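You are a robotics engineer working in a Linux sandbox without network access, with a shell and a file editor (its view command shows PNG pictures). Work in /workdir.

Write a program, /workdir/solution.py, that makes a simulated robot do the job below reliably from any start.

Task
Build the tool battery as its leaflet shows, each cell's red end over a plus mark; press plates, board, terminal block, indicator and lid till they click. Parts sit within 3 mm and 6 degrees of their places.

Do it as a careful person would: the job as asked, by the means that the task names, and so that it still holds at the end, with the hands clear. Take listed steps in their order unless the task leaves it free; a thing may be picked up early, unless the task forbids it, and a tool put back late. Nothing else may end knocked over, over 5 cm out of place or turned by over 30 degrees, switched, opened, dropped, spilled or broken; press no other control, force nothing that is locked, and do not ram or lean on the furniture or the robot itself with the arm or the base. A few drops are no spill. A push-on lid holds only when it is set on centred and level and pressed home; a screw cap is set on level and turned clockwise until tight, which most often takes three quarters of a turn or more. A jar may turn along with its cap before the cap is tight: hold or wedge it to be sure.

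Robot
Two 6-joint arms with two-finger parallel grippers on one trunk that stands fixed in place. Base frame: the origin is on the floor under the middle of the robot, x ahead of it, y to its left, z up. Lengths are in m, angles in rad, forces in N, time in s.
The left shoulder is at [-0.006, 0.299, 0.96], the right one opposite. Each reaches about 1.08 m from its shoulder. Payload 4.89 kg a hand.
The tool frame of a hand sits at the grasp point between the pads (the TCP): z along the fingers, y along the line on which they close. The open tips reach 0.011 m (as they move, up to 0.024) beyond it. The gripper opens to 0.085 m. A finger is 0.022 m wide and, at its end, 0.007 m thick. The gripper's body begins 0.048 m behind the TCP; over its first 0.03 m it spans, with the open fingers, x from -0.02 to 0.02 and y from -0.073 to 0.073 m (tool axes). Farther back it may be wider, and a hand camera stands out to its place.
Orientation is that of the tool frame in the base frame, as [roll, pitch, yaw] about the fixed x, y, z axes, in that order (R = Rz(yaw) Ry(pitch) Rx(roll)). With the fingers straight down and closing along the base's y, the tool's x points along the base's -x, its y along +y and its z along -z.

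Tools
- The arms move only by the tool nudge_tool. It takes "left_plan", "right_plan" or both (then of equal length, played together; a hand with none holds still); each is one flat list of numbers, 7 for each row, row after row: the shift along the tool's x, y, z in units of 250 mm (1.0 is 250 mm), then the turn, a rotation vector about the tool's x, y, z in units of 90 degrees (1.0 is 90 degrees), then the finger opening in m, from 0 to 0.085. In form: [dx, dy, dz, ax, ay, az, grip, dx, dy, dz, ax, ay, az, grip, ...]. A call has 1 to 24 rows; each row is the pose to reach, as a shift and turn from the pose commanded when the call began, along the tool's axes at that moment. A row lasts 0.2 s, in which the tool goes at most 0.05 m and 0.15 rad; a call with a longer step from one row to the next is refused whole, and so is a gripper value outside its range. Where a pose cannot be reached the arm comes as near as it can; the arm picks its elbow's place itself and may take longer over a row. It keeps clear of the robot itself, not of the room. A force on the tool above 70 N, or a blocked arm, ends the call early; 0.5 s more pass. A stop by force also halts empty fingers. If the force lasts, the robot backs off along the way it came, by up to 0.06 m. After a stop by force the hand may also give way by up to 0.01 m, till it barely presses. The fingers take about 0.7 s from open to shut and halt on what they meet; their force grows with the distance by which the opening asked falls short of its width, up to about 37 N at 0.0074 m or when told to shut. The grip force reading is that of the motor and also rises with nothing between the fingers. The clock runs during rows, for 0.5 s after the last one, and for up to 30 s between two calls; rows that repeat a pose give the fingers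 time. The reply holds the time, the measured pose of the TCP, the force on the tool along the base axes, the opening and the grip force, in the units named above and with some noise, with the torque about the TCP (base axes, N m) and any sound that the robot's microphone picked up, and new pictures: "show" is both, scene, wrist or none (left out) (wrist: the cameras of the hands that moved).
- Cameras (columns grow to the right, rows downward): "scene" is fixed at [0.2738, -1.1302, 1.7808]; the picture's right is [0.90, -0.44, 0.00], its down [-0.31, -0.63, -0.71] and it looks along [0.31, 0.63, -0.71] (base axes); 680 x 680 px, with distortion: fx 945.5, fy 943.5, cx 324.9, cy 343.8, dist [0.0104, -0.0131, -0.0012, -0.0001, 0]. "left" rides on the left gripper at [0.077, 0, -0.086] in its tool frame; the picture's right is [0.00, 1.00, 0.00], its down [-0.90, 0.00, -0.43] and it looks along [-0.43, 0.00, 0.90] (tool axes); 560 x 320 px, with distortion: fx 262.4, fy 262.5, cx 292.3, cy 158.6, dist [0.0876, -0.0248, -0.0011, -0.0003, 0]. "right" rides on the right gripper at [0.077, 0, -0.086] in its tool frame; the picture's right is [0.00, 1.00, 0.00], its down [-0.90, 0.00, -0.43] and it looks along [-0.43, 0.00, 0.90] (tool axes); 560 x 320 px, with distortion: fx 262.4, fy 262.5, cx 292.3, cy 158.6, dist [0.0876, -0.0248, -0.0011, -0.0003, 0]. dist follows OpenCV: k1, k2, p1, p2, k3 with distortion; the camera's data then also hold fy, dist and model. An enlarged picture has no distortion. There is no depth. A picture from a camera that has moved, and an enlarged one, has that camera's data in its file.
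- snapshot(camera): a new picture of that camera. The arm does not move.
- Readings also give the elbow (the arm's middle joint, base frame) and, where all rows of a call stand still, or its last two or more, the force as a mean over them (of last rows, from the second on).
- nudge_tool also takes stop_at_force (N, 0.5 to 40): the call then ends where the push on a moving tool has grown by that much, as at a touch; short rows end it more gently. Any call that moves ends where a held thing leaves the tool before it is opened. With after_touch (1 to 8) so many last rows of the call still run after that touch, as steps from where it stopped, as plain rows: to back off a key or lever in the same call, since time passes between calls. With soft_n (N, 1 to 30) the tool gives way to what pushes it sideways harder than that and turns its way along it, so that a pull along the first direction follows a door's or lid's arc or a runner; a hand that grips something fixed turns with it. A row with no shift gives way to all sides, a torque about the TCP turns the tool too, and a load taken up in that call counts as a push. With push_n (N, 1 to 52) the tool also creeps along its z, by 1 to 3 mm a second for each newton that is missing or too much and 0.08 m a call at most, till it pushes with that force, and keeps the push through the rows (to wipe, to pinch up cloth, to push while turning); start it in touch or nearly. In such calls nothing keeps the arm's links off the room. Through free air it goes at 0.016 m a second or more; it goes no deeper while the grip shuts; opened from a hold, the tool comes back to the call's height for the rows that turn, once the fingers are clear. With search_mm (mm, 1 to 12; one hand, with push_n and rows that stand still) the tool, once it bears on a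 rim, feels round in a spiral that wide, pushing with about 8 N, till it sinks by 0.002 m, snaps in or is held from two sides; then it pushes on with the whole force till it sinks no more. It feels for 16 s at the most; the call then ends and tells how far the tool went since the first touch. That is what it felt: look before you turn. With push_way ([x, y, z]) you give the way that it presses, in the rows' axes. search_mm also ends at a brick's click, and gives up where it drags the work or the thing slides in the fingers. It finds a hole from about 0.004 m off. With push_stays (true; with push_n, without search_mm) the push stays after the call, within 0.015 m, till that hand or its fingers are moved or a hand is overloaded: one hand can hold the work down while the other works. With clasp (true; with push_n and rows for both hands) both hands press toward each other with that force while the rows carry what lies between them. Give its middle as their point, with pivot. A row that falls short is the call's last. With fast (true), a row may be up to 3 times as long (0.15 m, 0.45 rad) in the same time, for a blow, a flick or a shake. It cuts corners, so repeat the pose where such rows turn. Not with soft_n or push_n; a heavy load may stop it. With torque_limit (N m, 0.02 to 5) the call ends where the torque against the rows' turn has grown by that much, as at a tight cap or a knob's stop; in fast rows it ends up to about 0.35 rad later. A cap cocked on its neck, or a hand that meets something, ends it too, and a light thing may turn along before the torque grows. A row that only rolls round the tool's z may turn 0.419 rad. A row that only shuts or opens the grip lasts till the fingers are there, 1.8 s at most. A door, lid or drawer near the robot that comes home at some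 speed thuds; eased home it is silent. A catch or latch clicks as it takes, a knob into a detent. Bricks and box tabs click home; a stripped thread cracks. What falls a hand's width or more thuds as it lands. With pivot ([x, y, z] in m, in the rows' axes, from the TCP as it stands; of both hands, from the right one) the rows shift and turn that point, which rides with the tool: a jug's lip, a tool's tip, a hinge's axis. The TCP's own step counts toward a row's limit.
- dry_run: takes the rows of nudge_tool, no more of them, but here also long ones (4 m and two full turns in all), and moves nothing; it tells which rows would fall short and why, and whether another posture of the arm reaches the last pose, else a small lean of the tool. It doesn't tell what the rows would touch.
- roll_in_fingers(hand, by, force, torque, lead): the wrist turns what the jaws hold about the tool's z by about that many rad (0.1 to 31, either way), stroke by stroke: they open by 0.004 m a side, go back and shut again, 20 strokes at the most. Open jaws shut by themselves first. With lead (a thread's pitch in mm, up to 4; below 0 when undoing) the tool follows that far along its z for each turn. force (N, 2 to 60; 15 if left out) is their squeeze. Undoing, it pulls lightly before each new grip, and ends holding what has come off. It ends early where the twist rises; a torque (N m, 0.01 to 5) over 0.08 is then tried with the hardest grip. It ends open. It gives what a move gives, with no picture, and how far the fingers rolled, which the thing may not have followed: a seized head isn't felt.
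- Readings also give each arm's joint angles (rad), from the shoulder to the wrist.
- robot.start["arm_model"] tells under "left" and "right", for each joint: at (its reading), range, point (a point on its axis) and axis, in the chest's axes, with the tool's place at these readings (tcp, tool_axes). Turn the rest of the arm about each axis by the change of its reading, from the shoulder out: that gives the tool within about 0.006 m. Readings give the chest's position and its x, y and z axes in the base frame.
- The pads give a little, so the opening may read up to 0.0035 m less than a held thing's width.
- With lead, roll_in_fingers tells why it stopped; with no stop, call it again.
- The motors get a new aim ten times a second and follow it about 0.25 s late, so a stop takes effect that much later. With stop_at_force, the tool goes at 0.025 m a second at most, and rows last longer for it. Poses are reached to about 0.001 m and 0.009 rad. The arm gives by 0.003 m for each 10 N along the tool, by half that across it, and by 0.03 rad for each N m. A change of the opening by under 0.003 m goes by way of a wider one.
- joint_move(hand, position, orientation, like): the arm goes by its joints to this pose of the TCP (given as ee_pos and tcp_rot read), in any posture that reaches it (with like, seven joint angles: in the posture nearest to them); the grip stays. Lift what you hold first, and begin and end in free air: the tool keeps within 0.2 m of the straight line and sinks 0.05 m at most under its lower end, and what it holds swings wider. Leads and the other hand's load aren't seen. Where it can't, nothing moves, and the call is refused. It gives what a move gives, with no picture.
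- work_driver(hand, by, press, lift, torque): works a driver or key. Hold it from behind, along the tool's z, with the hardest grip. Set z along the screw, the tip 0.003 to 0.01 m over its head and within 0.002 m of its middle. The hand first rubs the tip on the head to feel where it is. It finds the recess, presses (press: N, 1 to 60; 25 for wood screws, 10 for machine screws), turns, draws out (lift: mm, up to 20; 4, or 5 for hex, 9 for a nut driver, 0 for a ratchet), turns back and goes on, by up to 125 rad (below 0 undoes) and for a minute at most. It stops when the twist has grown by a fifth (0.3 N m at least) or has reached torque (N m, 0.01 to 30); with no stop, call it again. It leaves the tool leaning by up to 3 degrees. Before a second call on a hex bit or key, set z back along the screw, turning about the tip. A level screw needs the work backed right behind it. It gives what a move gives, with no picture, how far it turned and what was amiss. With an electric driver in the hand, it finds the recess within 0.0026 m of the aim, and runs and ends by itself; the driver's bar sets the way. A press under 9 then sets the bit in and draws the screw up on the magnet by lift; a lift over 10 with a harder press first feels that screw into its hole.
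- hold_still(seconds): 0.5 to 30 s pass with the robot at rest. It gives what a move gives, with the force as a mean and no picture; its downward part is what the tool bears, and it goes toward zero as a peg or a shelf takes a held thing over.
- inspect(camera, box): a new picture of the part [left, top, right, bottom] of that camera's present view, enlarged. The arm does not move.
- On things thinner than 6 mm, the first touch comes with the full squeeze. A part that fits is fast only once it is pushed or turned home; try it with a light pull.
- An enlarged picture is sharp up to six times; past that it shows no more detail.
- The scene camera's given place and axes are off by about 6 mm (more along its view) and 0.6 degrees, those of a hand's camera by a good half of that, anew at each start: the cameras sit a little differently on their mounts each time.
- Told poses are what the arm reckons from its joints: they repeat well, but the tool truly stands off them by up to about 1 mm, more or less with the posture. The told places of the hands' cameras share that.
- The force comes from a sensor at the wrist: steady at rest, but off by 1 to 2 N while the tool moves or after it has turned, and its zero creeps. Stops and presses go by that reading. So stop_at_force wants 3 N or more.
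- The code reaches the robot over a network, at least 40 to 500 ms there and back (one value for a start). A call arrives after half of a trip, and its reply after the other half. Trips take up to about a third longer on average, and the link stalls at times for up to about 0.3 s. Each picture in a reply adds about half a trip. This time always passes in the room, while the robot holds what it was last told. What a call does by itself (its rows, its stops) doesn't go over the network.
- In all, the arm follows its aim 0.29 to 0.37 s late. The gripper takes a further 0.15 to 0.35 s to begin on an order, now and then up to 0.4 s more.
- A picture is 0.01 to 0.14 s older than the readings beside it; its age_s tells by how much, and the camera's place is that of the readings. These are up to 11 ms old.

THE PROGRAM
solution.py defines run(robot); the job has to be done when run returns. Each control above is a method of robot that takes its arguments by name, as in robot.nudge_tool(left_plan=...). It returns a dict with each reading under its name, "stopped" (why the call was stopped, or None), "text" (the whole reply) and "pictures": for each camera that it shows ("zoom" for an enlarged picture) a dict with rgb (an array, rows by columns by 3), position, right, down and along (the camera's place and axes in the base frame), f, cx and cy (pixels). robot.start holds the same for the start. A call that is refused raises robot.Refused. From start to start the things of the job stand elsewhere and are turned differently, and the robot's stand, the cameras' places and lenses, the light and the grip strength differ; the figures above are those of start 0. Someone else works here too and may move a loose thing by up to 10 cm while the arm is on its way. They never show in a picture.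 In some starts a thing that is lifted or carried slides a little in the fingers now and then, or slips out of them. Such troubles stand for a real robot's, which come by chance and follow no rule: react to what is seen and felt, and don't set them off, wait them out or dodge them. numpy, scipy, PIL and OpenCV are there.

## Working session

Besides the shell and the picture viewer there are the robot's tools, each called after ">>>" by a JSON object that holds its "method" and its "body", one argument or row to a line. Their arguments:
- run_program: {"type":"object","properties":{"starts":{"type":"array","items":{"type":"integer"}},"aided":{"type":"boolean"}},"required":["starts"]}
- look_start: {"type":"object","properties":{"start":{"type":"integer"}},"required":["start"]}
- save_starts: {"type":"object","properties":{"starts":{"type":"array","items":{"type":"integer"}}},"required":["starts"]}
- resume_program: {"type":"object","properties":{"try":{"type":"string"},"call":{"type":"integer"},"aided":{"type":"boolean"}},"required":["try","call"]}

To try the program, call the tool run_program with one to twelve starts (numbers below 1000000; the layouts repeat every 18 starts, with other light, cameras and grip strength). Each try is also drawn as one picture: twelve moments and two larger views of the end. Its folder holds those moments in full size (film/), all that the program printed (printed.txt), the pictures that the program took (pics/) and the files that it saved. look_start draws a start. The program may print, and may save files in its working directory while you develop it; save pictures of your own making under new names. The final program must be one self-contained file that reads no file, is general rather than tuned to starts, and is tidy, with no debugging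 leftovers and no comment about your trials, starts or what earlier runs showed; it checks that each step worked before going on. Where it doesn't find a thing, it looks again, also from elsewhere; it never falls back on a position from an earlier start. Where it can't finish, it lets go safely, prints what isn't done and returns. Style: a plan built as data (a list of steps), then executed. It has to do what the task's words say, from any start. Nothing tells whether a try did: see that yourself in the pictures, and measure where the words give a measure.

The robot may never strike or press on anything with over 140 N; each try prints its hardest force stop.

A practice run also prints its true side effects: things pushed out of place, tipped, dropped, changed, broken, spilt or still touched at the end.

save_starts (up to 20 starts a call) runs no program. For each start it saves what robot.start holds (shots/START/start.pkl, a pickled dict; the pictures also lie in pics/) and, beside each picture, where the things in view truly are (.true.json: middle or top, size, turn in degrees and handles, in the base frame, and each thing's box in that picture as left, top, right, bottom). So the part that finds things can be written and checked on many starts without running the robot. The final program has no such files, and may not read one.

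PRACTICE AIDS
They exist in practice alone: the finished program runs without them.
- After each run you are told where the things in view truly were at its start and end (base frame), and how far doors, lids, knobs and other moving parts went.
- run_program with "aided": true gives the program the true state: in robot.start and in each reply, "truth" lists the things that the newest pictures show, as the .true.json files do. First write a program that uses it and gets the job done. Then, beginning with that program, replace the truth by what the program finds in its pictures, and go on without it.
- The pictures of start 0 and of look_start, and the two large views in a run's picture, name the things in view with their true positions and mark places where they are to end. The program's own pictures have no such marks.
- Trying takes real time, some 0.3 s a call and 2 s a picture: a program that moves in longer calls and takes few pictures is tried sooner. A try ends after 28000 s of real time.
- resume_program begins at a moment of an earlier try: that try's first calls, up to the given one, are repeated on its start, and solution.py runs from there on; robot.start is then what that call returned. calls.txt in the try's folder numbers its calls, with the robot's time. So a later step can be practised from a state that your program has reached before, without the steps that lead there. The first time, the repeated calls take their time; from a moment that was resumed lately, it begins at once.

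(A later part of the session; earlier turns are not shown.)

```bash
cd /workdir && cat src/p3*.py src/p4*.py
```

```text
# ---------------------------------------------------------------- seeing

def tip_reach(gap):
    """How far the finger tips stand beyond the TCP at an opening."""
    return np.sqrt((57.2 * MM) ** 2 - (gap / 2 - 5.7 * MM) ** 2) - 32.9 * MM


def finger_boxes(gap):
    """The fingers and their links, in the tool frame."""
    half, tip = gap / 2 / MM, tip_reach(gap) / MM
    pieces = ((11, half, half + 7, tip - 20, tip), (11, half, half + 12, tip - 38, tip - 20),
              (14, half, half + 22, tip - 55, tip - 38), (20, min(half, 5 + half / 3), half + 31, -78, tip - 48),
              (20, 0, 38, -78, -56))
    return box_array([(-x, x, *sorted((side * y0, side * y1)), z0, z1)
                      for x, y0, y1, z0, z1 in pieces for side in (-1, 1)])


class Camera:
    """What is learnt of a hand camera: its error on the mount and its colour cast."""
    MOUNT = pose([0.0765, 0, -0.0858], np.column_stack([Y, unit([-0.9035, 0, -0.4286]), unit([-0.4286, 0, 0.9035])]))

    def __init__(self):
        self.error = np.eye(4)
        self.bench_colour = np.full(3, 125.0)

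    def balance(self, views):
        pixels = np.vstack([view.rgb[::4, ::4].reshape(-1, 3) for view in views]).astype(float)
        plain = np.ptp(pixels, axis=1) < 0.35 * pixels.max(1)
        self.bench_colour = np.median(pixels[plain], axis=0)


class View:
    """An enlarged picture of a hand camera."""

    def __init__(self, picture, camera, tool, gap):
        self.rgb, self.camera, self.tool = picture['rgb'], camera, tool
        self.fingers = grown(finger_boxes(gap), 0.8 * MM)
        self.focal, self.centre = picture['f'], np.array([picture['cx'], picture['cy']])
        self.soft = cv2.GaussianBlur(np.sqrt(self.rgb.astype(np.float32) + 5), (0, 0), 0.8)
        self.maps = {}

    @property
    def pose(self):
        return self.tool @ Camera.MOUNT @ self.camera.error

    @property
    def eye(self):
        return self.pose[:3, 3]

    def project(self, points):
        local = apply(inv(self.pose), points)
        return local[..., :2] / np.maximum(local[..., 2:], 0.01) * self.focal + self.centre

    def inside(self, pixels):
        rows, columns = self.rgb.shape[:2]
        return (pixels[..., 0] > 2) & (pixels[..., 1] > 2) & (pixels[..., 0] < columns - 3) & (pixels[..., 1] < rows - 3)

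    def shows(self, points, screens=()):
        """Which points lie in the picture, behind neither the fingers nor a screen (pose, boxes)."""
        seen = self.inside(self.project(points))
        for T, boxes in [(self.tool, self.fingers), *screens]:
            back = inv(T)
            seen[seen] = ~hidden(apply(back, points[seen]), apply(back, self.eye), boxes)
        return seen

    def pixel_size(self, point):
        return norm(point - self.eye) / self.focal

    def colours(self):
        if 'colours' not in self.maps:
            self.maps['colours'] = shade((self.soft ** 2 - 5) * 125 / self.camera.bench_colour)
        return self.maps['colours']

    def grain(self, blur):
        """The direction of the edges, as a doubled angle, spread over some pixels."""
        blur = max(0.5, round(2 * blur) / 2)
        if blur not in self.maps:
            gx, gy = (cv2.Sobel(self.soft, cv2.CV_32F, dx, 1 - dx, scale=0.125) for dx in (1, 0))
            xx, yy, xy = (gx * gx).sum(2), (gy * gy).sum(2), (gx * gy).sum(2)
            field = np.dstack([yy - xx, -2 * xy]) / (xx + yy + 0.2 ** 2)[..., None]
            self.maps[blur] = cv2.GaussianBlur(field, (0, 0), blur) * np.float32(np.hypot(1, blur / 2.5))
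        return self.maps[blur]

    def find_edges(self, points, ways, reach):
        """For each edge point: the nearest edge in the picture, its normal, and a weight."""
        pixels = self.project(points)
        along = unit(self.project(points + ways * MM) - pixels)
        normal = along[:, ::-1] * [1, -1]
        steps = span(reach + 1, 0.5)
        rays = pixels[:, None] + normal[:, None] * steps[:, None]
        profile = sum(sample(self.soft, rays + k * along[:, None]) for k in (-1.5, 0, 1.5)) / 3
        slope = norm(profile[:, 2:] - profile[:, :-2], axis=2)
        before, here, after, steps = slope[:, :-2], slope[:, 1:-1], slope[:, 2:], steps[2:-2]
        merit = here * (here > before) * (here >= after) * np.exp(-(steps / reach) ** 2)
        best = np.arange(len(points)), merit.argmax(1)
        a, b, c = before[best], here[best], after[best]
        offset = steps[best[1]] + np.clip(0.25 * (a - c) / np.minimum(a - 2 * b + c, -1e-6), -0.5, 0.5)
        return pixels + normal * offset[:, None], normal, np.minimum(b, 1) * (merit[best] > 0.12)


def sample(image, pixels):
    return cv2.remap(image, pixels.astype(np.float32), None, cv2.INTER_LINEAR, borderMode=cv2.BORDER_REPLICATE)


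def visible_outline(shape, T, view, screens=(), most=None):
    points, ways = shape.outline(apply(inv(T), view.eye))
    every = 1 if most is None else len(points) // most + 1
    points, ways = points[::every], ways[::every]
    seen = view.shows(apply(T, points), screens)
    return points[seen], ways[seen], len(points)


def agreement(shape, T, views, shifts=np.zeros((1, 3)), blur=0, screens=()):
    """How well the pictures bear out a part at T plus each shift: by edges, and by colours."""
    edges, shown, share = np.zeros(len(shifts)), 0, 0
    alike, counts = np.zeros((len(shifts), len(PAINT))), np.zeros(len(PAINT))
    for view in views:
        points, ways, total = visible_outline(shape, T, view, screens, 110 if len(shifts) > 1 else None)
        if len(points) < 0.15 * total + 1:
            continue
        points, ways = apply(T, points), ways @ T[:3, :3].T
        u, v = unit(view.project(points + ways * MM) - view.project(points)).T
        grain = sample(view.grain(blur / view.pixel_size(T[:3, 3])), view.project(points + shifts[:, None]))
        edges += grain[..., 0] @ (u * u - v * v) + grain[..., 1] @ (2 * u * v)
        shown, share = shown + len(points), share + len(points) / total
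        points, paints = shape.spots(apply(inv(T), view.eye), 200 if len(shifts) > 1 else 900)
        points = apply(T, points)
        seen = view.shows(points, screens)
        if seen.any():
            colours = sample(view.colours(), view.project(points[seen] + shifts[:, None]))
            member = np.eye(len(PAINT))[paints[seen]]
            fits = likeness(colours, np.array(list(PAINT.values()))[paints[seen]])
            apart = (paints[seen] == 0) * 0.85 * (1 - likeness(colours, np.array(PAINT[shape.key]))) ** 2
            alike += np.maximum(fits, apart) @ member
            counts += member.sum(0)
    weight = np.sqrt(counts) * ([0.7, 0] + [1] * (len(PAINT) - 2))
    return (edges / max(shown, 1) * min(1, share / 0.4),
            alike / np.maximum(counts, 1) @ weight / max(weight.sum(), 1))


def merit(*args, **options):
    edges, colours = agreement(*args, **options)
    return np.sqrt(np.maximum(edges, 0.02) * colours)


def best(fits):
    return max(fits, key=lambda fit: fit[0])


def search(shape, poses, views, shifts, blur, screens=()):
    """Each pose at its best shift, as (merit, pose), the best first."""
    found = []
    for T in poses:
        merits = merit(shape, T, views, shifts, blur, screens)
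        found.append((merits.max(), moved(T, shifts[merits.argmax()])))
    return sorted(found, key=lambda item: -item[0])


def robust_step(misfit, state, slack, scale):
    """One robust Gauss-Newton step; slack tells how far each unknown may stray from zero."""
    now, weight = misfit(state)
    free = np.flatnonzero(slack)
    slope = np.column_stack([(misfit(state + 1e-5 * np.eye(len(state))[k])[0] - now) / 1e-5 for k in free])
    prior, step = (1.5 / slack[free]) ** 2, np.zeros(len(free))
    for _ in range(10):
        w = weight / (1 + ((now + slope @ step) / scale) ** 2)
        step = -np.linalg.solve(slope.T @ (slope * w[:, None]) + np.diag(prior), slope.T @ (w * now) + prior * state[free])
    state = state.copy()
    state[free] += step
    return state


def edge_matches(shape, T, views, reach, screens=()):
    matches = []
    for view in views:
        points, ways, _ = visible_outline(shape, T, view, screens)
        if len(points) > 5:
            matches.append((view, points, *view.find_edges(apply(T, points), ways @ T[:3, :3].T, reach)))
    return matches


def edge_misfit(matches, T):
    return (np.concatenate([((view.project(apply(T, points)) - pixels) * normal).sum(1)
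                            for view, points, pixels, normal, _ in matches]),
            np.concatenate([match[4] for match in matches]))


ON_LEVEL = np.array([5 * MM, 5 * MM, 0, 0, 0, 5 * DEG])
ANY_WAY = np.array([5 * MM, 5 * MM, 5 * MM, 8 * DEG, 8 * DEG, 8 * DEG])


def refine(shape, T, views, slack=ON_LEVEL, screens=(), axes=None, reaches=(4, 3, 2, 2)):
    """Fits a part's edges to the pictures; it may shift and turn in the frame axes by slack."""
    axes = pose(apply(T, shape.middle)) if axes is None else axes

    def posed(state):
        return moved(T, axes[:3, :3] @ state[:3], axes[:3, :3] @ state[3:], axes[:3, 3])

    state = np.zeros(6)
    for reach in reaches:
        matches = edge_matches(shape, posed(state), views, reach, screens)
        if matches:
            state = robust_step(lambda s: edge_misfit(matches, posed(s)), state, slack, reach / 3)
    return posed(state)


def track(shape, T, views, reach=4 * MM, twist=4 * DEG, slack=ON_LEVEL, screens=()):
    """The best level fit of a part near where it is thought to be, as (merit, pose)."""
    step = reach / 4
    poses = [moved(T, spin=Z * a, about=apply(T, shape.middle)) for a in span(twist, min(twist, 1.5 * step / shape.radius))]
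    T = search(shape, poses, views, lattice(reach, step), step / 2, screens)[0][1]
    T = refine(shape, T, views, slack, screens)
    return merit(shape, T, views, screens=screens)[0], T


def track_far(shape, T, views):
    """The best level fit of something that may have been moved by a hand's breadth."""
    poses = [moved(T, spin=Z * a) for a in span(45 * DEG, 5 * DEG)]
    rough = search(shape, poses, views, lattice(0.12, 5 * MM), 2.5 * MM)
    return best(track(shape, T, views, 6 * MM, 5 * DEG) for _, T in rough[:3])


def track_freely(shape, T, views, screens=()):
    """The best fit of a part that may also lie higher or tilted; it takes views from several sides."""
    for step in (3 * MM, 3 * MM, 2 * MM, 2 * MM, MM):
        spins = np.vstack([0 * X, np.eye(3), -np.eye(3), 2 * np.eye(3), -2 * np.eye(3)]) * step / shape.radius
        poses = [moved(T, spin=spin, about=apply(T, shape.middle)) for spin in spins]
        T = search(shape, poses, views, np.array(list(product(span(2 * step, step), repeat=3))), step / 2, screens)[0][1]
    T = refine(shape, T, views, ANY_WAY, screens)
    if shape is CELL:
        side = unit(np.cross(Z, T[:3, 0]))
        T = pose(T[:3, 3], np.column_stack([T[:3, 0], side, np.cross(T[:3, 0], side)]))
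    return merit(shape, T, views, screens=screens)[0], T


def track_held(shape, T, view, slid):
    """The best fit of a part in the fingers; one that has slid may also have swung about the closing line."""
    across, pads = view.tool[:3, 1], apply(view.tool, Z * 0.018)
    along = unit(np.cross(across, Z))
    axes = pose(pads, np.column_stack([along, across, np.cross(along, across)]))
    starts = [T]
    for step in (2 * MM, MM) if slid else ():
        poses = [moved(starts[-1], spin=across * a, about=pads) for a in span(6, 1) * min(4 * DEG, step / shape.radius)]
        starts.append(search(shape, poses, [view], lattice(5 * step, step, along, Z), step / 3)[0][1])
    slack = np.array([4 * MM, MM, 3 * MM * slid, 0.3 * DEG * slid, 5 * DEG * slid, DEG])
    fits = [refine(shape, P, [view], slack, axes=axes, reaches=(6, 4, 3, 2, 2)) for P in starts[::2]]
    return best((merit(shape, P, [view])[0] - 0.04 * k, P) for k, P in enumerate(fits))


def calibrate(camera, views, shell):
    """Finds the camera's error from several views of the empty shell; gives the shell's pose."""
    matches = []
    for view in views:
        T = track(SHELL, shell, [view], 10 * MM, 3 * DEG)[1]
        lifts = [moved(T, unit(view.eye - T[:3, 3]) * by) for by in span(9 * MM, 3 * MM)]
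        T = search(SHELL, lifts, [view], lattice(3 * MM, 0.75 * MM), 0.4 * MM)[0][1]
        T = refine(SHELL, T, [view], ANY_WAY, reaches=(5, 4, 3, 2))
        if merit(SHELL, T, [view])[0] > 0.45:
            matches += edge_matches(SHELL, T, [view], 2)
    if len(matches) < 3:
        return shell

    def misfit(state):
        camera.error = pose(state[:3], turn(state[3:6]))
        return edge_misfit(matches, moved(shell, state[6:9], state[9:]))

    slack = np.array([6 * MM] * 3 + [DEG] * 3 + [10 * MM, 10 * MM, 0.5 * MM, 0.1 * DEG, 0.1 * DEG, 3 * DEG])
    state = np.zeros(12)
    for scale in (20, 5, 2, 1, 1):
        state = robust_step(misfit, state, slack, scale)
    misfit(state)
    return moved(shell, state[6:9], Z * state[11])


def bench_grid(step, height):
    xs, ys = np.arange(*AREA[:2], step), np.arange(*AREA[2:], step)
    return np.stack([*np.meshgrid(xs, ys, indexing='ij'), np.full((len(xs), len(ys)), height)], -1)


def likely_spots(key, size, height, views, screens):
    """Points of the bench near which the pictures show a paint and some edges, the likeliest first."""
    step = 3 * MM
    grid = bench_grid(step, height)
    sums = np.zeros((*grid.shape[:2], 3), np.float32)
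    for view in views:
        pixels = view.project(grid)
        seen = view.shows(grid.reshape(-1, 3), screens).reshape(grid.shape[:2])
        alike = likeness(view.colours(), np.array(PAINT[key]))
        if key == 'white':
            bright = cv2.cvtColor(view.rgb, cv2.COLOR_RGB2GRAY)
            alike = alike * np.clip(8 * (bright / (cv2.medianBlur(bright, 121) + np.float32(1)) - 1.03), 0, 1)
        busy = cv2.GaussianBlur(norm(view.grain(0), axis=2), (0, 0), 2.5)
        sums += sample(np.dstack([alike * busy, alike, np.ones_like(busy)]), pixels) * seen[..., None]
    sums /= np.maximum(sums[..., 2:], 1)
    around = cv2.GaussianBlur(sums[..., 1], (0, 0), 4 * size / step)
    heat = cv2.GaussianBlur(sums[..., 0], (0, 0), size / step) * (1 - around) ** 2
    peaks = (heat == cv2.dilate(heat, np.ones((7, 7)))) & (heat > max(0.2 * heat.max(), 0.01))
    return grid[peaks][np.argsort(-heat[peaks])]


def find_at(shape, rest, spot, views, screens):
    """The best fit of a part that lies as in rest, turned any way, with its middle near a spot."""
    views = [view for view in views if view.shows(spot + lattice(0.03, 0.03), screens).any()]
    T = moved(rest, (spot - apply(rest, shape.middle)) * [1, 1, 0])
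    step = np.clip(shape.radius / 12, 2 * MM, 5 * MM)
    yaws = np.arange(0, 180 if shape.two_way and rest[2, 2] > 0.9 else 360, 10) * DEG
    if shape is LEAFLET:
        yaws = (span(24, 2) - 90) * DEG
    shifts = lattice((8 if shape is LID else 5) * step, step)
    rough = search(shape, [moved(T, spin=Z * a, about=spot) for a in yaws], views, shifts, step / 2, screens)
    if rough[0][0] < 0.3:
        return rough[0]

    def closely(poses):
        return [track(shape, T, views, 1.2 * step, 6 * DEG, screens=screens) for T in poses]

    fit = best(closely(T for score, T in rough[:4] if score >= 0.75 * rough[0][0]))
    return best([fit] + closely(fit[1] @ T for T in LOOKALIKES.get(shape, ()) if rest[2, 2] > 0.9))


# ---------------------------------------------------------------- the arms

class Trouble(Exception):
    """A step did not go as it should."""


GIVE = 0.6 * MM    # how far the arm yields for each newton
HAND_POINTS = box_points(box_array([(-42, 42, -42, 42, -290, -78), (-72, -42, -26, 26, -135, -70),
                                    (58, 108, -22, 22, -128, -76)]), 14 * MM)


@lru_cache(None)
def hand_points(gap):
    return np.vstack([box_points(finger_boxes(gap), 6 * MM), HAND_POINTS])


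class Arm:
    ROLL_LIMIT = 2.91

    def __init__(self, robot, side):
        self.robot, self.side, self.reply = robot, side, robot.start
        self.camera, self.lens = Camera(), robot.start['pictures'][side]
        self.aim, self.opening, self.clicks = self.pose, self.gap, 0
        model = robot.start['arm_model'][side]
        points, axes = np.array(model['point']), np.array(model['axis'])
        self.base = points[0] + robot.start['chest position']
        self.offset = (points[6] - points[0]) @ axes[1]
        self.length = sum(norm(np.cross(points[b] - points[a], axes[1])) for a, b in ((1, 3), (3, 4)))
        self.wrist = abs((points[6] - points[5]) @ axes[5])
        self.hand = abs((model['tcp'] - points[5]) @ axes[6])

    @property
    def pose(self):
        return pose(self.reply[f'{self.side}_ee_pos'],
                    Rotation.from_euler('xyz', self.reply[f'{self.side}_tcp_rot']).as_matrix())

    @property
    def gap(self):
        return float(np.clip(self.reply[f'{self.side}_finger_gap'], 0, 0.085))

    @property
    def force(self):
        return np.array(self.reply[f'{self.side}_ft_force'])

    def wrist_of(self, position, pointing):
        """The axis of the wrist's middle joint, and the end of the forearm from the shoulder."""
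        centre = position - self.hand * pointing - self.base
        heading = np.arctan2(centre[1], centre[0]) - np.arcsin(self.offset / max(norm(centre[:2]), 0.2))
        sideways = np.array([-np.sin(heading), np.cos(heading), 0])
        axis = unit(np.cross(pointing, sideways))
        return axis, centre - self.wrist * axis - self.offset * sideways

    def roll(self, T):
        axis = self.wrist_of(T[:3, 3], T[:3, 2])[0]
        return np.arctan2(np.cross(T[:3, 0], axis) @ T[:3, 2], -axis @ T[:3, 0])

    def spare(self, T):
        """How much farther the arm could stretch."""
        return self.length - norm(self.wrist_of(T[:3, 3], T[:3, 2])[1])

    def reaches(self, T, spare=3 * MM):
        forearm = self.base + self.wrist_of(T[:3, 3], T[:3, 2])[1]
        return self.spare(T) > spare and abs(self.roll(T)) < self.ROLL_LIMIT and forearm[2] > BENCH + 0.115

    def inward(self, point):
        return unit((self.base - point) * [1, 1, 0])

    def drawn_in(self, T, spare=5 * MM):
        """T, shifted toward the shoulder as far as it takes to reach it."""
        while self.spare(T) < spare:
            T = moved(T, self.inward(T[:3, 3]) * MM)
        return T

    def with_roll(self, position, pointing, roll):
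        x = -turn(pointing * roll) @ self.wrist_of(position, pointing)[0]
        return pose(position, np.column_stack([x, np.cross(pointing, x), pointing]))

    def between(self, A, B, step):
        """The rows' poses on the straight way from A to B, with the wrist turned within its range."""
        first, last, distance = self.roll(A), self.roll(B), norm(B[:3, 3] - A[:3, 3])
        count = int(max(distance / step, (abs(last - first) + angle(A[:3, 2], B[:3, 2])) / 0.135)) + 1
        while True:
            poses = [self.with_roll(A[:3, 3] * (1 - k) + B[:3, 3] * k, unit(A[:3, 2] * (1 - k) + B[:3, 2] * k),
                                    first * (1 - k) + last * k) for k in np.linspace(0, 1, count + 1)]
            if all(norm(turn_of(P[:3, :3].T @ Q[:3, :3])) < 0.138 for P, Q in zip(poses, poses[1:])):
                return poses[1:]
            count += 1

    def hear(self, reply):
        self.reply = {**self.reply, **reply}
        self.clicks += any(sound in reply['text'] for sound in ('snap', 'click'))

    def move(self, *goals, opening=None, step=0.04, rest=2, **options):
        """Goes through the poses; tells whether a touch ended the move."""
        self.opening = self.opening if opening is None else float(np.clip(opening, 0, 0.085))
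        poses = [P for A, B in zip((self.aim, *goals), goals) for P in self.between(A, B, step)]
        poses += [goals[-1] if goals else self.aim] * rest
        for first in range(0, len(poses), 24):
            start, batch = self.aim, poses[first:first + 24]
            rows = [[*(D[:3, 3] / 0.25), *(turn_of(D[:3, :3]) / (90 * DEG)), self.opening]
                    for D in (inv(start) @ P for P in batch)]
            self.hear(self.robot.nudge_tool(**{f'{self.side}_plan': np.ravel(rows).tolist()}, **options))
            self.aim, stopped = batch[-1], self.reply['stopped']
            short = self.pose[:3, 3] - self.aim[:3, 3]
            if stopped and 'as much as was asked' in stopped:
                way = unit(self.aim[:3, 3] - start[:3, 3])
                self.aim = moved(self.aim, way * (short @ way))
                return True
            if stopped or norm(short) > 5 * MM + GIVE * options.get('stop_at_force', 0):
                self.aim = self.pose
                raise Trouble(stopped.split(': ')[-1].split(';')[0] if stopped else f'the {self.side} arm fell short')
        if goals and not options:
            self.aim = moved(self.aim, 0.5 * short, 0.3 * turn_of(self.pose[:3, :3] @ self.aim[:3, :3].T))
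        return False

    def arrive(self, *goals, **options):
        """Ends a move with a little drop and twist, since the arm ignores very small changes."""
        T = goals[-1]
        before = self.drawn_in(moved(T, Z * 4 * MM, Z * np.copysign(2 * DEG, self.roll(T))), MM)
        self.move(*goals[:-1], before, T, **options)
        self.aim = pose(self.aim[:3, 3], self.pose[:3, :3])

    def feel(self, T, force=5, step=2.6 * MM):
        return self.move(T, step=step, rest=1, stop_at_force=force)

    def rise(self, height, step=0.02):
        self.move(self.drawn_in(moved(self.aim, Z * height), MM), step=step, rest=1)

    def set_fingers(self, opening):
        self.move(opening=opening, rest=3)

    def look(self, points):
        """An enlarged picture that holds the points."""
        lens, (rows, columns) = self.lens, self.lens['rgb'].shape[:2]
        local = apply(inv(self.pose @ Camera.MOUNT @ self.camera.error), points)
        slopes = np.clip(local[:, :2] / np.maximum(local[:, 2:], 0.02), -1.1, 1.1)
        spread = (slopes ** 2).sum(1, keepdims=True)
        k1, k2 = lens.get('dist', (0, 0))[:2]
        pixels = slopes * (1 + k1 * spread + k2 * spread ** 2) * lens['f'] + [lens['cx'], lens['cy']]
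        low = np.clip(pixels.min(0) - 12, 0, [columns - 90, rows - 60])
        high = np.clip(pixels.max(0) + 12, low + [60, 60], [columns, rows])
        self.hear(self.robot.inspect(camera=self.side, box=[int(v) for v in (*low, *high)]))
        return View(self.reply['pictures']['zoom'], self.camera, self.pose, self.gap)

    def viewpoint(self, point, distance, yaw=0, slope=86 * DEG):
        """A tool pose from which the camera sees a point clear of the fingers, as steeply as is in reach."""
        level = turn(Z * yaw) @ np.diag([-1.0, 1, -1])
        sight = level @ Camera.MOUNT[:3, :3] @ unit([0, -0.22, 1])
        back = level[:, 0] * np.cos(slope) + Z * np.sin(slope)
        for lean in np.arange(0, 1.5, 0.06):
            away = unit(back + lean * self.inward(point))
            axes = turn(swing(sight, -away)) @ level
            T = pose(point + away * distance - axes @ Camera.MOUNT[:3, 3], axes)
            if self.spare(T) > 12 * MM:
                break
        roll = np.clip(self.roll(T), -self.ROLL_LIMIT, self.ROLL_LIMIT)
        return self.drawn_in(self.with_roll(T[:3, 3], T[:3, 2], roll))
```

```bash
cd /workdir && cat src/p5*.py src/p6*.py
```

```text
# ---------------------------------------------------------------- the plan

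@dataclass(frozen=True, eq=False)
class Step:
    """One part to set in. Heights are measured up from its seat."""
    name: str
    shape: Shape
    base: Shape           # the part that it is lined up with
    seat: np.ndarray      # its pose on that part
    entry: float          # where it first meets what guides it
    press: tuple          # the point of it that a finger tip may press, in millimetres
    clicks: bool = False


def cell_steps(layer, height, entry):
    """Five cells; the plus marks lie at the red plate in the first, third and fifth trough."""
    return [Step(f'{layer} cell {slot + 3}', CELL, SHELL, at(22 * slot, 0, height, 90 if slot % 2 else -90), entry, (0, 0, 9))
            for slot in range(-2, 3)]


PLAN = [
    Step('red plate', RED_PLATE, SHELL, at(0, -35.3, 3.8), 19 * MM, (0, 0, 39), clicks=True),
    Step('blue plate', BLUE_PLATE, SHELL, at(0, 35.3, 3.8, 180), 19 * MM, (0, 0, 39), clicks=True),
    *cell_steps('lower', 12.8, 39 * MM),
    Step('spacer', SPACER, SHELL, at(0, 0, 17), 26 * MM, (0, 0, 7)),
    *cell_steps('upper', 33.4, 18.5 * MM),
    Step('cover', COVER, SHELL, at(0, 0, 38.2), 6 * MM, (-7, 0, 8)),
    Step('board', BOARD, COVER, at(-7, 0, 8), 9.5 * MM, (-2, 0, 15), clicks=True),
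    Step('catch', CATCH, COVER, at(45, 0, 8), 9.5 * MM, (0, 0, 25)),
    Step('terminal block', TERMINAL, BOARD, at(22, 0, 2), 5 * MM, (0, 0, 26), clicks=True),
    Step('indicator', INDICATOR, BOARD, at(-26, 0, 2), 5 * MM, (0, 0, 19), clicks=True),
    Step('lid', LID, SHELL, at(0, 0, 22.5), 24 * MM, (-9, 0, 43), clicks=True),
]


def pad_dip(lean):
    """How far the rounded corner of a leaning pad dips below the middle of its tip."""
    return (6.5 * abs(np.sin(lean)) + 4.5 * (1 - abs(np.cos(lean)))) * MM


@dataclass(frozen=True, eq=False)
class Grip:
    """A way to hold a part: the point between the finger tips, and the axis and width that they span."""
    tips: np.ndarray
    across: np.ndarray
    width: float
    cost: float

    @property
    def flat(self):
        return self.across is Z

    def pointing(self, side, lean):
        return turn(side * self.across * lean) @ (Y if self.flat else -Z)

    def tool(self, side, lean):
        """The tool's pose on the part, leaning about the line on which the fingers close."""
        y, z = side * self.across, self.pointing(side, lean)
        tips = self.tips if self.flat else self.tips + Z * pad_dip(lean)
        return pose(tips - z * tip_reach(self.width), np.column_stack([np.cross(y, z), y, z]))


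def grip(x, y, z, across, width, cost=0):
    return Grip(np.array([x, y, z]) * MM, across, width * MM, cost)


def block_grips(shape, *heights):
    return [grip(0, 0, z, axis, shape.size @ axis / MM, cost + abs(z - heights[0]) / 4)
            for axis, cost in ((X, 0), (Y, 0.6)) for z in heights]


PLATE_GRIPS = [grip(x, 0, 24, Y, 4, abs(x) / 10) for x in (0, -12, 12, -24, 24, -36, 36)]
FLAT_GRIPS = [grip(x, 0, 19.5, Z, 39, abs(x) / 5) for x in (0, -20, 20, -42, 42)] + [grip(0, 0, 9, Y, 4, 4)]
GRIPS = {
    RED_PLATE: PLATE_GRIPS,
    BLUE_PLATE: PLATE_GRIPS,
    CELL: [grip(x, 0, z, Y, 18, abs(x) / 4 + 6.5 + z) for x in (0, -12, 12) for z in (-6.5, -3)],
    SPACER: [grip(0, 0, 8.8, X, 25)],
    COVER: [grip(x, 0, 9.6, Y, 52, abs(x) / 8) for x in (0, -18, 15)],
    BOARD: [grip(-2, 0, 5, Y, 22)],
    CATCH: block_grips(CATCH, 11, 14),
    INDICATOR: block_grips(INDICATOR, 7, 10),
    TERMINAL: block_grips(TERMINAL, 12, 15),
    LID: [grip(1, 0, 44.6, Y, 50)],
}
# Further grips, good enough to bring a part nearer or to stand it up.
ROUGH_GRIPS = {
    RED_PLATE: FLAT_GRIPS,
    BLUE_PLATE: FLAT_GRIPS,
    CELL: [grip(x, 0, -3, Y, 18, 5) for x in (-26, 26)] + [grip(0, y, -3, X, 65, 4 + abs(y)) for y in (0, -5, 5)]
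    + [grip(0, 0, 1.5, Y, 18, 30), grip(0, 0, 4.5, Y, 16, 60)],
    SPACER: [grip(x, 0, 2, Y, 65, abs(x) / 15) for x in (0, -22, 22, -33, 33, -42, 42)]
    + [grip(0, y, 8.8, X, 25, 1 + abs(y) / 10) for y in (-16, 16)],
    COVER: [grip(-28, 0, 9.6, Y, 52, 4)] + [grip(-43.7, 0, 9.6, X, 2.6, 6)],
    BOARD: [grip(-2, 0, 7.5, X, 21.4, 3)],
    CATCH: block_grips(CATCH, 2.5),
    INDICATOR: block_grips(INDICATOR, 2.5),
    TERMINAL: block_grips(TERMINAL, 2.5),
    LID: [grip(x, 0, 44.6, Y, 50, 1) for x in (-9, 19)] + [grip(5, y, 44.2, X, 59, 5) for y in (-15, 15)],
}


# ---------------------------------------------------------------- what lies where

@dataclass(eq=False)
class Part:
    shape: Shape
    pose: np.ndarray
    sure: bool = True      # whether it has been seen well enough to be gripped
    built: bool = False
    members: tuple = ()    # of the pack as a whole

    @property
    def middle(self):
        return apply(self.pose, self.shape.middle)

    @property
    def corners(self):
        return apply(self.pose, self.shape.corners)

    @property
    def top(self):
        return self.corners[:, 2].max()

    @property
    def bottom(self):
        return self.corners[:, 2].min()

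    def shift(self, T):
        for member in self.members:
            member.pose = T @ inv(self.pose) @ member.pose
        self.pose = T


STOCK = {LEAFLET: 1, SHELL: 1, LID: 1, COVER: 1, RED_PLATE: 1, BLUE_PLATE: 1, SPACER: 1, BOARD: 1,
         CELL: 10, CATCH: 1, TERMINAL: 1, INDICATOR: 1}
PLATES, BLOCKS = (RED_PLATE, BLUE_PLATE), (CATCH, INDICATOR, TERMINAL)
STAND_SEATS = [at(0, y, 5, yaw) @ way for way in (np.eye(4), *(pose([-19.5 * MM * k, 0, 56 * MM], turn(Y * k * 90 * DEG)) for k in (1, -1)))
               for y in (-20, 20) for yaw in (0, 180)]


def laid_out(shape):
    """How a part lies before anyone has touched it."""
    height = {RED_PLATE: STAND_HEIGHT, BLUE_PLATE: STAND_HEIGHT, CELL: RACK_HEIGHT}.get(shape, 0)
    return LEAFLET_REST if shape is LEAFLET else pose(Z * height)


def rests_of(shape, height=0):
    """The ways in which a part may lie on something level."""
    spins = (X, Y, -X, -Y, 2 * X) if shape in BLOCKS else (X, -X) if shape in PLATES else ()
    poses = [pose(axes=turn(spin * 90 * DEG)) for spin in (0 * X, *spins)]
    return [moved(T, Z * (height - Part(shape, T).bottom)) for T in poses]


def quarter_turns(shape, T):
    """How often a part has to be tipped before it is upright; a flat plate is first stood on its end."""
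    return 2 if shape in PLATES and abs(T[2, 1]) > 0.7 else int(T[2, 2] < 0.7) + int(T[2, 2] < -0.7)


def top_edge_up(shape, T, views, screens):
    """A plate's pose or the same turned end for end, whichever has the copper bridges where they are seen."""
    gaps = np.array(list(product((-34, -32, 10, 12), [2], (8, 10, 29, 31)))) * MM
    gaps, bridges, evidence = apply(T, gaps), apply(T, gaps * [-1, 1, 1]), 0
    for view in views:
        if unit(view.eye - T[:3, 3]) @ T[:3, 1] > 0.15:
            tints = sample(view.colours(), view.project(np.stack([gaps, bridges])))[..., 1:] @ PAINT[shape.key][1:]
            evidence += (tints[0] - tints[1]) @ (view.shows(gaps, screens) & view.shows(bridges, screens))
    note('evidence', evidence)
    return T if evidence > -0.3 * T[2, 2] else T @ pose(2 * shape.middle * Z, turn(Y * np.pi))


class Bench:
    def __init__(self):
        self.parts, self.phantoms, self.height, self.extent = [], [], BENCH, None

    def part(self, shape):
        for part in self.parts:
            if part.shape is shape:
                return part
        raise Trouble(f'no {shape.name} is in sight')

    @property
    def pack(self):
        return [part for part in self.parts if part.built]

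    @property
    def skyline(self):
        return max([self.height + 0.065] + [part.top for part in self.parts if part.shape is not LEAFLET])

    def whole_pack(self, *more):
        shell, members = self.part(SHELL).pose, (*self.pack, *more)
        return Part(Pack([(part.shape, inv(shell) @ part.pose) for part in members]), shell, members=members)

    def screens(self, but=None):
        """What may hide a part from the camera."""
        return [(part.pose, part.shape.bulk) for part in self.parts if part.sure and (
            but is None or part not in (but, *but.members) and norm(part.middle - but.middle) < 0.15 + 2 * part.shape.radius)]

    def room(self, points, but=None):
        """How far some points stay from the parts, up to 3 cm."""
        low, high = points.min(0) - 0.03, points.max(0) + 0.03
        return min([0.03] + [box_distance(apply(inv(part.pose), points), part.shape.bulk) for part in self.parts if part is not but
                             and (part.shape is LEAFLET or np.maximum(low - part.middle, part.middle - high).max() < part.shape.radius)])

    def clearance(self, T, points, but=None):
        """How far some points that ride with T stay from the parts and the bench, which they may come nearer to."""
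        points = apply(T, points)
        return min(points[:, 2].min() - self.height + 1.5 * MM, self.room(points, but))

    def missing(self, shape):
        return STOCK[shape] - sum(part.shape is shape for part in self.parts)

    def believable(self, shape, fits, but=None):
        """The fits in which a part rests on something and goes through nothing; the plainer ways to lie count more."""
        def doubt(T):
            return 0.02 * (1 - T[2, 2]) + 0.03 * (abs(T[2, :3]).max() < 1 - 1e-7)

        fits = [fit for fit in fits if -2.5 * MM < self.clearance(fit[1], shape.skin, but) < 6 * MM]
        return sorted(fits, key=lambda fit: doubt(fit[1]) - fit[0])

    def raised(self, point, reach, height):
        """Whether anything near a point is tall enough to bear a part at a height."""
        return height < self.height + 3 * MM or any(
            part.top > height - 6 * MM and norm((part.middle - point)[:2]) < part.shape.radius + reach
            for part in self.parts if part.shape is not LEAFLET)

    def find(self, shape, views, rests=None):
        """Adds the missing parts of a shape that the pictures show, as laid out or lying about as in one of the rests."""
        wanted, screens, found = self.missing(shape), self.screens(), []
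        size = min(np.sort(shape.size)[1] / 2.2, shape.radius / 3)

        def unknown(T):
            known = [part for part in self.parts + self.phantoms if part.shape is shape or part in self.parts and part.shape in BLOCKS]
            return all(norm(apply(T, shape.middle) - part.middle) > 0.012 for part in known)

        for rest in rests or [moved(laid_out(shape), Z * self.height)] if wanted else ():
            model = Part(shape, rest)
            spots = [spot for spot in likely_spots(shape.key, size, model.middle[2], views, screens)
                     if not rests or self.raised(spot, shape.radius / 2, model.bottom)]
            for spot in spots[:wanted + (8 if model.bottom < self.height + 3 * MM or not rests else 2)]:
                score, T = find_at(shape, rest, spot, views, screens)
                found += [(score, T)] * unknown(T)
                if wanted == 1 and score > 0.64 and unknown(T):
                    break
        found.sort(key=lambda fit: -fit[0])
        if rests:
            found = self.believable(shape, found + [track_freely(shape, T, views, screens) for _, T in found[:wanted + 3]])
            if found: note('find', shape.name, *[v for f in found[:2] for v in f])
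        for score, T in found:
            if self.missing(shape) and score > 0.43 and unknown(T):
                self.parts.append(Part(shape, T, sure=score > 0.56 and not rests and shape not in PLATES))

    def revise(self, views):
        """Finds anew whatever has left its place."""
        for part in [self.whole_pack()] + [part for part in self.parts if not part.built and part.shape is not LEAFLET]:
            screens = self.screens(part)
            showing = [view for view in views if view.shows(part.corners).all()]
            if showing:
                score, T = track(part.shape, part.pose, showing, screens=screens)
                lasting = part.shape not in STOCK
                if lasting and score < 0.45:
                    score, T = track_far(part.shape, T, views)
                    note('far', part.shape.name, score, inv(part.pose) @ T)
                if score > (0.45 if lasting else 0.38):
                    part.shift(T)
                    part.sure &= lasting or score > 0.5
                elif not lasting:
                    note('gone', part.shape.name, score)
                    self.parts.remove(part)
        for shape in GRIPS:
            heights = (0, 6, 14, 24, 34, 44) if shape is CELL else (0, 10, 22, 36, 48, 60)
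            self.find(shape, views, [rest for z in heights for rest in rests_of(shape, self.height + z * MM)[:3]])

    def settle(self, part, views):
        """Finds out from close views just how a part lies; one that they don't bear out is forgotten."""
        shape, screens = part.shape, self.screens(part)
        floors = [self.height] + [part.bottom] * int(part.bottom > self.height + 3 * MM)
        fits = [find_at(shape, rest, part.middle, views, screens)
                for floor in floors for rest in rests_of(shape, floor)]
        starts = [part.pose] + [T for _, T in sorted(fits, key=lambda fit: -fit[0])[:2]]
        starts += [T @ at(0, 0, 0, 180) for T in starts if shape in PLATES]
        fits = self.believable(shape, fits + [track_freely(shape, T, views, screens) for T in starts], part)
        note('settle', shape.name, *[v for f in fits[:3] for v in f])
        if not fits or fits[0][0] < 0.48:
            self.parts.remove(part)
            self.phantoms.append(part)
            raise Trouble(f'what looked like the {shape.name} is something else')
        part.pose, part.sure = top_edge_up(shape, fits[0][1], views, screens) if shape in PLATES else fits[0][1], True

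    def take_stock(self):
        """Notes the racks under the cells, the stand under the plates, and the stretch of bench that all this spans."""
        plates, cells = ([part for part in self.parts if part.shape in shapes] for shapes in (PLATES, [CELL]))
        if plates:
            middle = np.mean([apply(plate.pose, Y * 0.02 * (len(plates) < 2) - Z * STAND_HEIGHT) for plate in plates], 0)
            self.parts.append(Part(STAND, pose(middle, plates[0].pose[:3, :3])))
        while len(cells) > 2:
            inner = min(cells, key=lambda cell: sum(min(norm(cell.middle - other.middle), 0.1) for other in cells))
            self.parts.append(Part(RACK, moved(inner.pose, -Z * RACK_HEIGHT)))
            cells = [cell for cell in cells if norm(cell.middle - inner.middle) > 0.12]
        corners = np.vstack([part.corners for part in self.parts if part.sure and part.shape is not LEAFLET])
        self.extent = np.stack([corners.min(0), corners.max(0)])

    def within(self, points):
        """Which points lie over the stretch of bench that the parts spanned at first."""
        return ((points > self.extent[0] - 0.012) & (points < self.extent[1] + 0.012))[..., :2].all(-1)

    def free_places(self, part, turns):
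        """Poses on bare bench or in the plates' stand from which so many quarter turns are left, the best first."""
        shape = part.shape
        if shape in PLATES and turns < 2:
            seats = [self.part(STAND).pose @ seat for seat in STAND_SEATS if quarter_turns(shape, seat) == turns]
            return [T for T in seats if self.room(apply(moved(T, Z * 0.018), shape.skin), part) > 4 * MM]
        step = 3 * MM
        grid = bench_grid(step, self.height)
        bare = self.within(grid).astype(np.uint8)
        for other in self.parts:
            if other is not part:
                cells = (apply(other.pose, box_points(other.shape.bulk, 1)) - grid[0, 0]) / step
                cv2.fillConvexPoly(bare, cv2.convexHull(np.round(cells[:, 1::-1]).astype(np.int32)), 0)
        room = cv2.distanceTransform(bare, cv2.DIST_L2, 5) * step
        every = 3 if shape.radius > 0.06 else 7
        spots, places = grid[::every, ::every][room[::every, ::every] > 0.025], []
        for rest, yaw in product([T for T in rests_of(shape) if quarter_turns(shape, T) == turns], np.arange(0, 360, 15) * DEG):
            middle = apply(rest, shape.middle)
            T = moved(rest, -middle * [1, 1, 0], Z * yaw, middle)
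            cells = (spots[:, None] + apply(T, box_points(shape.bounds, 0.016)) - grid[0, 0]) / step
            margin = sample(room, cells[..., 1::-1]).min(1)
            cost = 0.03 * norm(spots - (part.middle + self.part(SHELL).middle) / 2, axis=1) - np.minimum(margin, 0.025)
            places += [(cost[k], moved(T, spots[k])) for k in np.flatnonzero(margin > 7 * MM)]
        return [T for _, T in sorted(places, key=lambda item: item[0])]


# ---------------------------------------------------------------- choosing a hold

PLAY = 3.5 * MM    # by how much the fingers open to let go inside the pack
MOST_FALL = {CELL: 19 * MM}
MOST_LEAN = {CELL: 8, RED_PLATE: 48, BLUE_PLATE: 48}


@dataclass(eq=False)
class Hold:
    """The tool's pose on a part, the width held, how wide the fingers come in, and the part's goal."""
    tool: np.ndarray
    width: float
    opening: float
    goal: np.ndarray
    looks: np.ndarray = None    # how the part looked in the fingers, as a pose in the tool frame

    def matches(self, gap):
        return gap > 1.2 * MM and -3.6 * MM < gap - self.width < 1.8 * MM


def workable(arm, T, lift):
    return T[2, 2] < -0.6 and arm.reaches(T) and arm.reaches(moved(T, Z * lift))


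def holds(arm, bench, part, where, grips, leans):
    """The ways in which the arm can take a part that lies in a pose, the best first."""
    options, up = [], where[2, :3]
    floor = (part.shape.corners @ up).min() + (0.6 if part.shape in PLATES else 2.5) * MM
    for g, side, lean in product(grips, (1, -1), leans):
        if up @ g.pointing(side, lean) > -0.6:
            continue
        tool = g.tool(side, lean)
        if up[2] < 0.7:
            lowest = (tool[:3, 3] + tool[:3, 2] * tip_reach(g.width)) @ up - pad_dip(angle(tool[:3, 2], -up))
            tool = moved(tool, up * (floor - lowest if g.flat else max(0, floor - lowest)))
        T = where @ tool
        if workable(arm, T, 12 * MM) and box_distance(apply(tool, HAND_POINTS), part.shape.solids) > 5 * MM:
            options.append((g.cost + angle(T[:3, 2], -Z) / (3 * DEG) + 0.1 * abs(arm.roll(T)), tool, g.width))
    options.sort(key=lambda item: item[0])
    for play, margin in ((10 * MM, 1.8 * MM), (5 * MM, 0.3 * MM), (3 * MM, -1.2 * MM)):
        for _, tool, width in options:
            if bench.clearance(where @ tool, hand_points(width + play), part) > margin:
                yield tool, width, width + play


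def release_height(bench, part, T, width):
    """How far above T the fingers have to open, for want of room."""
    points = hand_points(width + PLAY)
    return next((z for z in np.arange(0, 0.025, 1.5 * MM) if bench.clearance(moved(T, Z * z), points, part) > 0.8 * MM), 1)


def hold_for_seat(arm, bench, part, where, step, upright=False):
    """A hold by which a part that lies in a pose can go straight to its seat, or None."""
    seat = bench.part(step.base).pose @ step.seat
    seats = [seat, seat @ at(0, 0, 0, 180)][:1 + part.shape.two_way]
    leans = span(0 if upright else MOST_LEAN.get(part.shape, 28), 4) * DEG
    for tool, width, opening in holds(arm, bench, part, where, GRIPS[part.shape], leans):
        for goal in sorted(seats, key=lambda goal: abs(arm.roll(goal @ tool))):
            T = goal @ tool
            if workable(arm, T, step.entry + 4 * MM) and release_height(bench, part, T, width) <= MOST_FALL.get(part.shape, 0):
                return Hold(tool, width, opening, goal)
    return None


def holds_for_places(arm, bench, part, where, places):
    """For each of the places to which a part can go from a pose, the hold that takes it there."""
    leans = span(48 if where[2, 2] > 0.7 else 180, 4) * DEG
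    options = list(islice(holds(arm, bench, part, where, GRIPS[part.shape] + ROUGH_GRIPS[part.shape], leans), 300))
    pointings = np.array([tool[:3, 2] for tool, _, _ in options]).reshape(-1, 3)
    for goal in places:
        leans = np.maximum(pointings @ goal[2, :3], pointings @ where[2, :3])
        tipped = angle(goal[2, :3], where[2, :3]) > 45 * DEG
        for k in np.argsort(leans, kind='stable')[:(leans < -0.6).sum()] if tipped else np.flatnonzero(leans < -0.6)[:120]:
            tool, width, opening = options[k]
            T = goal @ tool
            if workable(arm, T, 0.03) and bench.clearance(T, hand_points(opening), part) > 1.8 * MM:
                yield Hold(tool, width, opening, goal)
                break


def hold_for_detour(arm, builder, bench, part, step):
    """A hold that takes a part to a free place, from where the builder gets on with it better, or None."""
    turns = quarter_turns(part.shape, part.pose)
    better = bench.free_places(part, max(turns - 1, 0))[:1500]

    def onward(by, where):
        for upright in (True, False):
            near = [T for T in better if not upright or builder.spare(builder.with_roll(T[:3, 3] + Z * 0.08, -Z, 0)) > 0.01]
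            for hold in holds_for_places(by, bench, part, where, near):
                if turns > 1 and not upright or hold_for_seat(builder, bench, part, hold.goal, step, upright and turns < 2):
                    return hold
        return None

    hold = onward(arm, part.pose) if arm is builder or part.shape not in PLATES else None
    if hold or not turns:
        return hold
    alike = [T for T in bench.free_places(part, turns) if T[2, :3] @ part.pose[2, :3] > 0.7]
    tried = islice(holds_for_places(arm, bench, part, part.pose, alike[::1 + 4 * (len(alike) > 50)]), 40)
    return next((hold for hold in tried if onward(builder, hold.goal) or hold_for_seat(builder, bench, part, hold.goal, step)), None)
```

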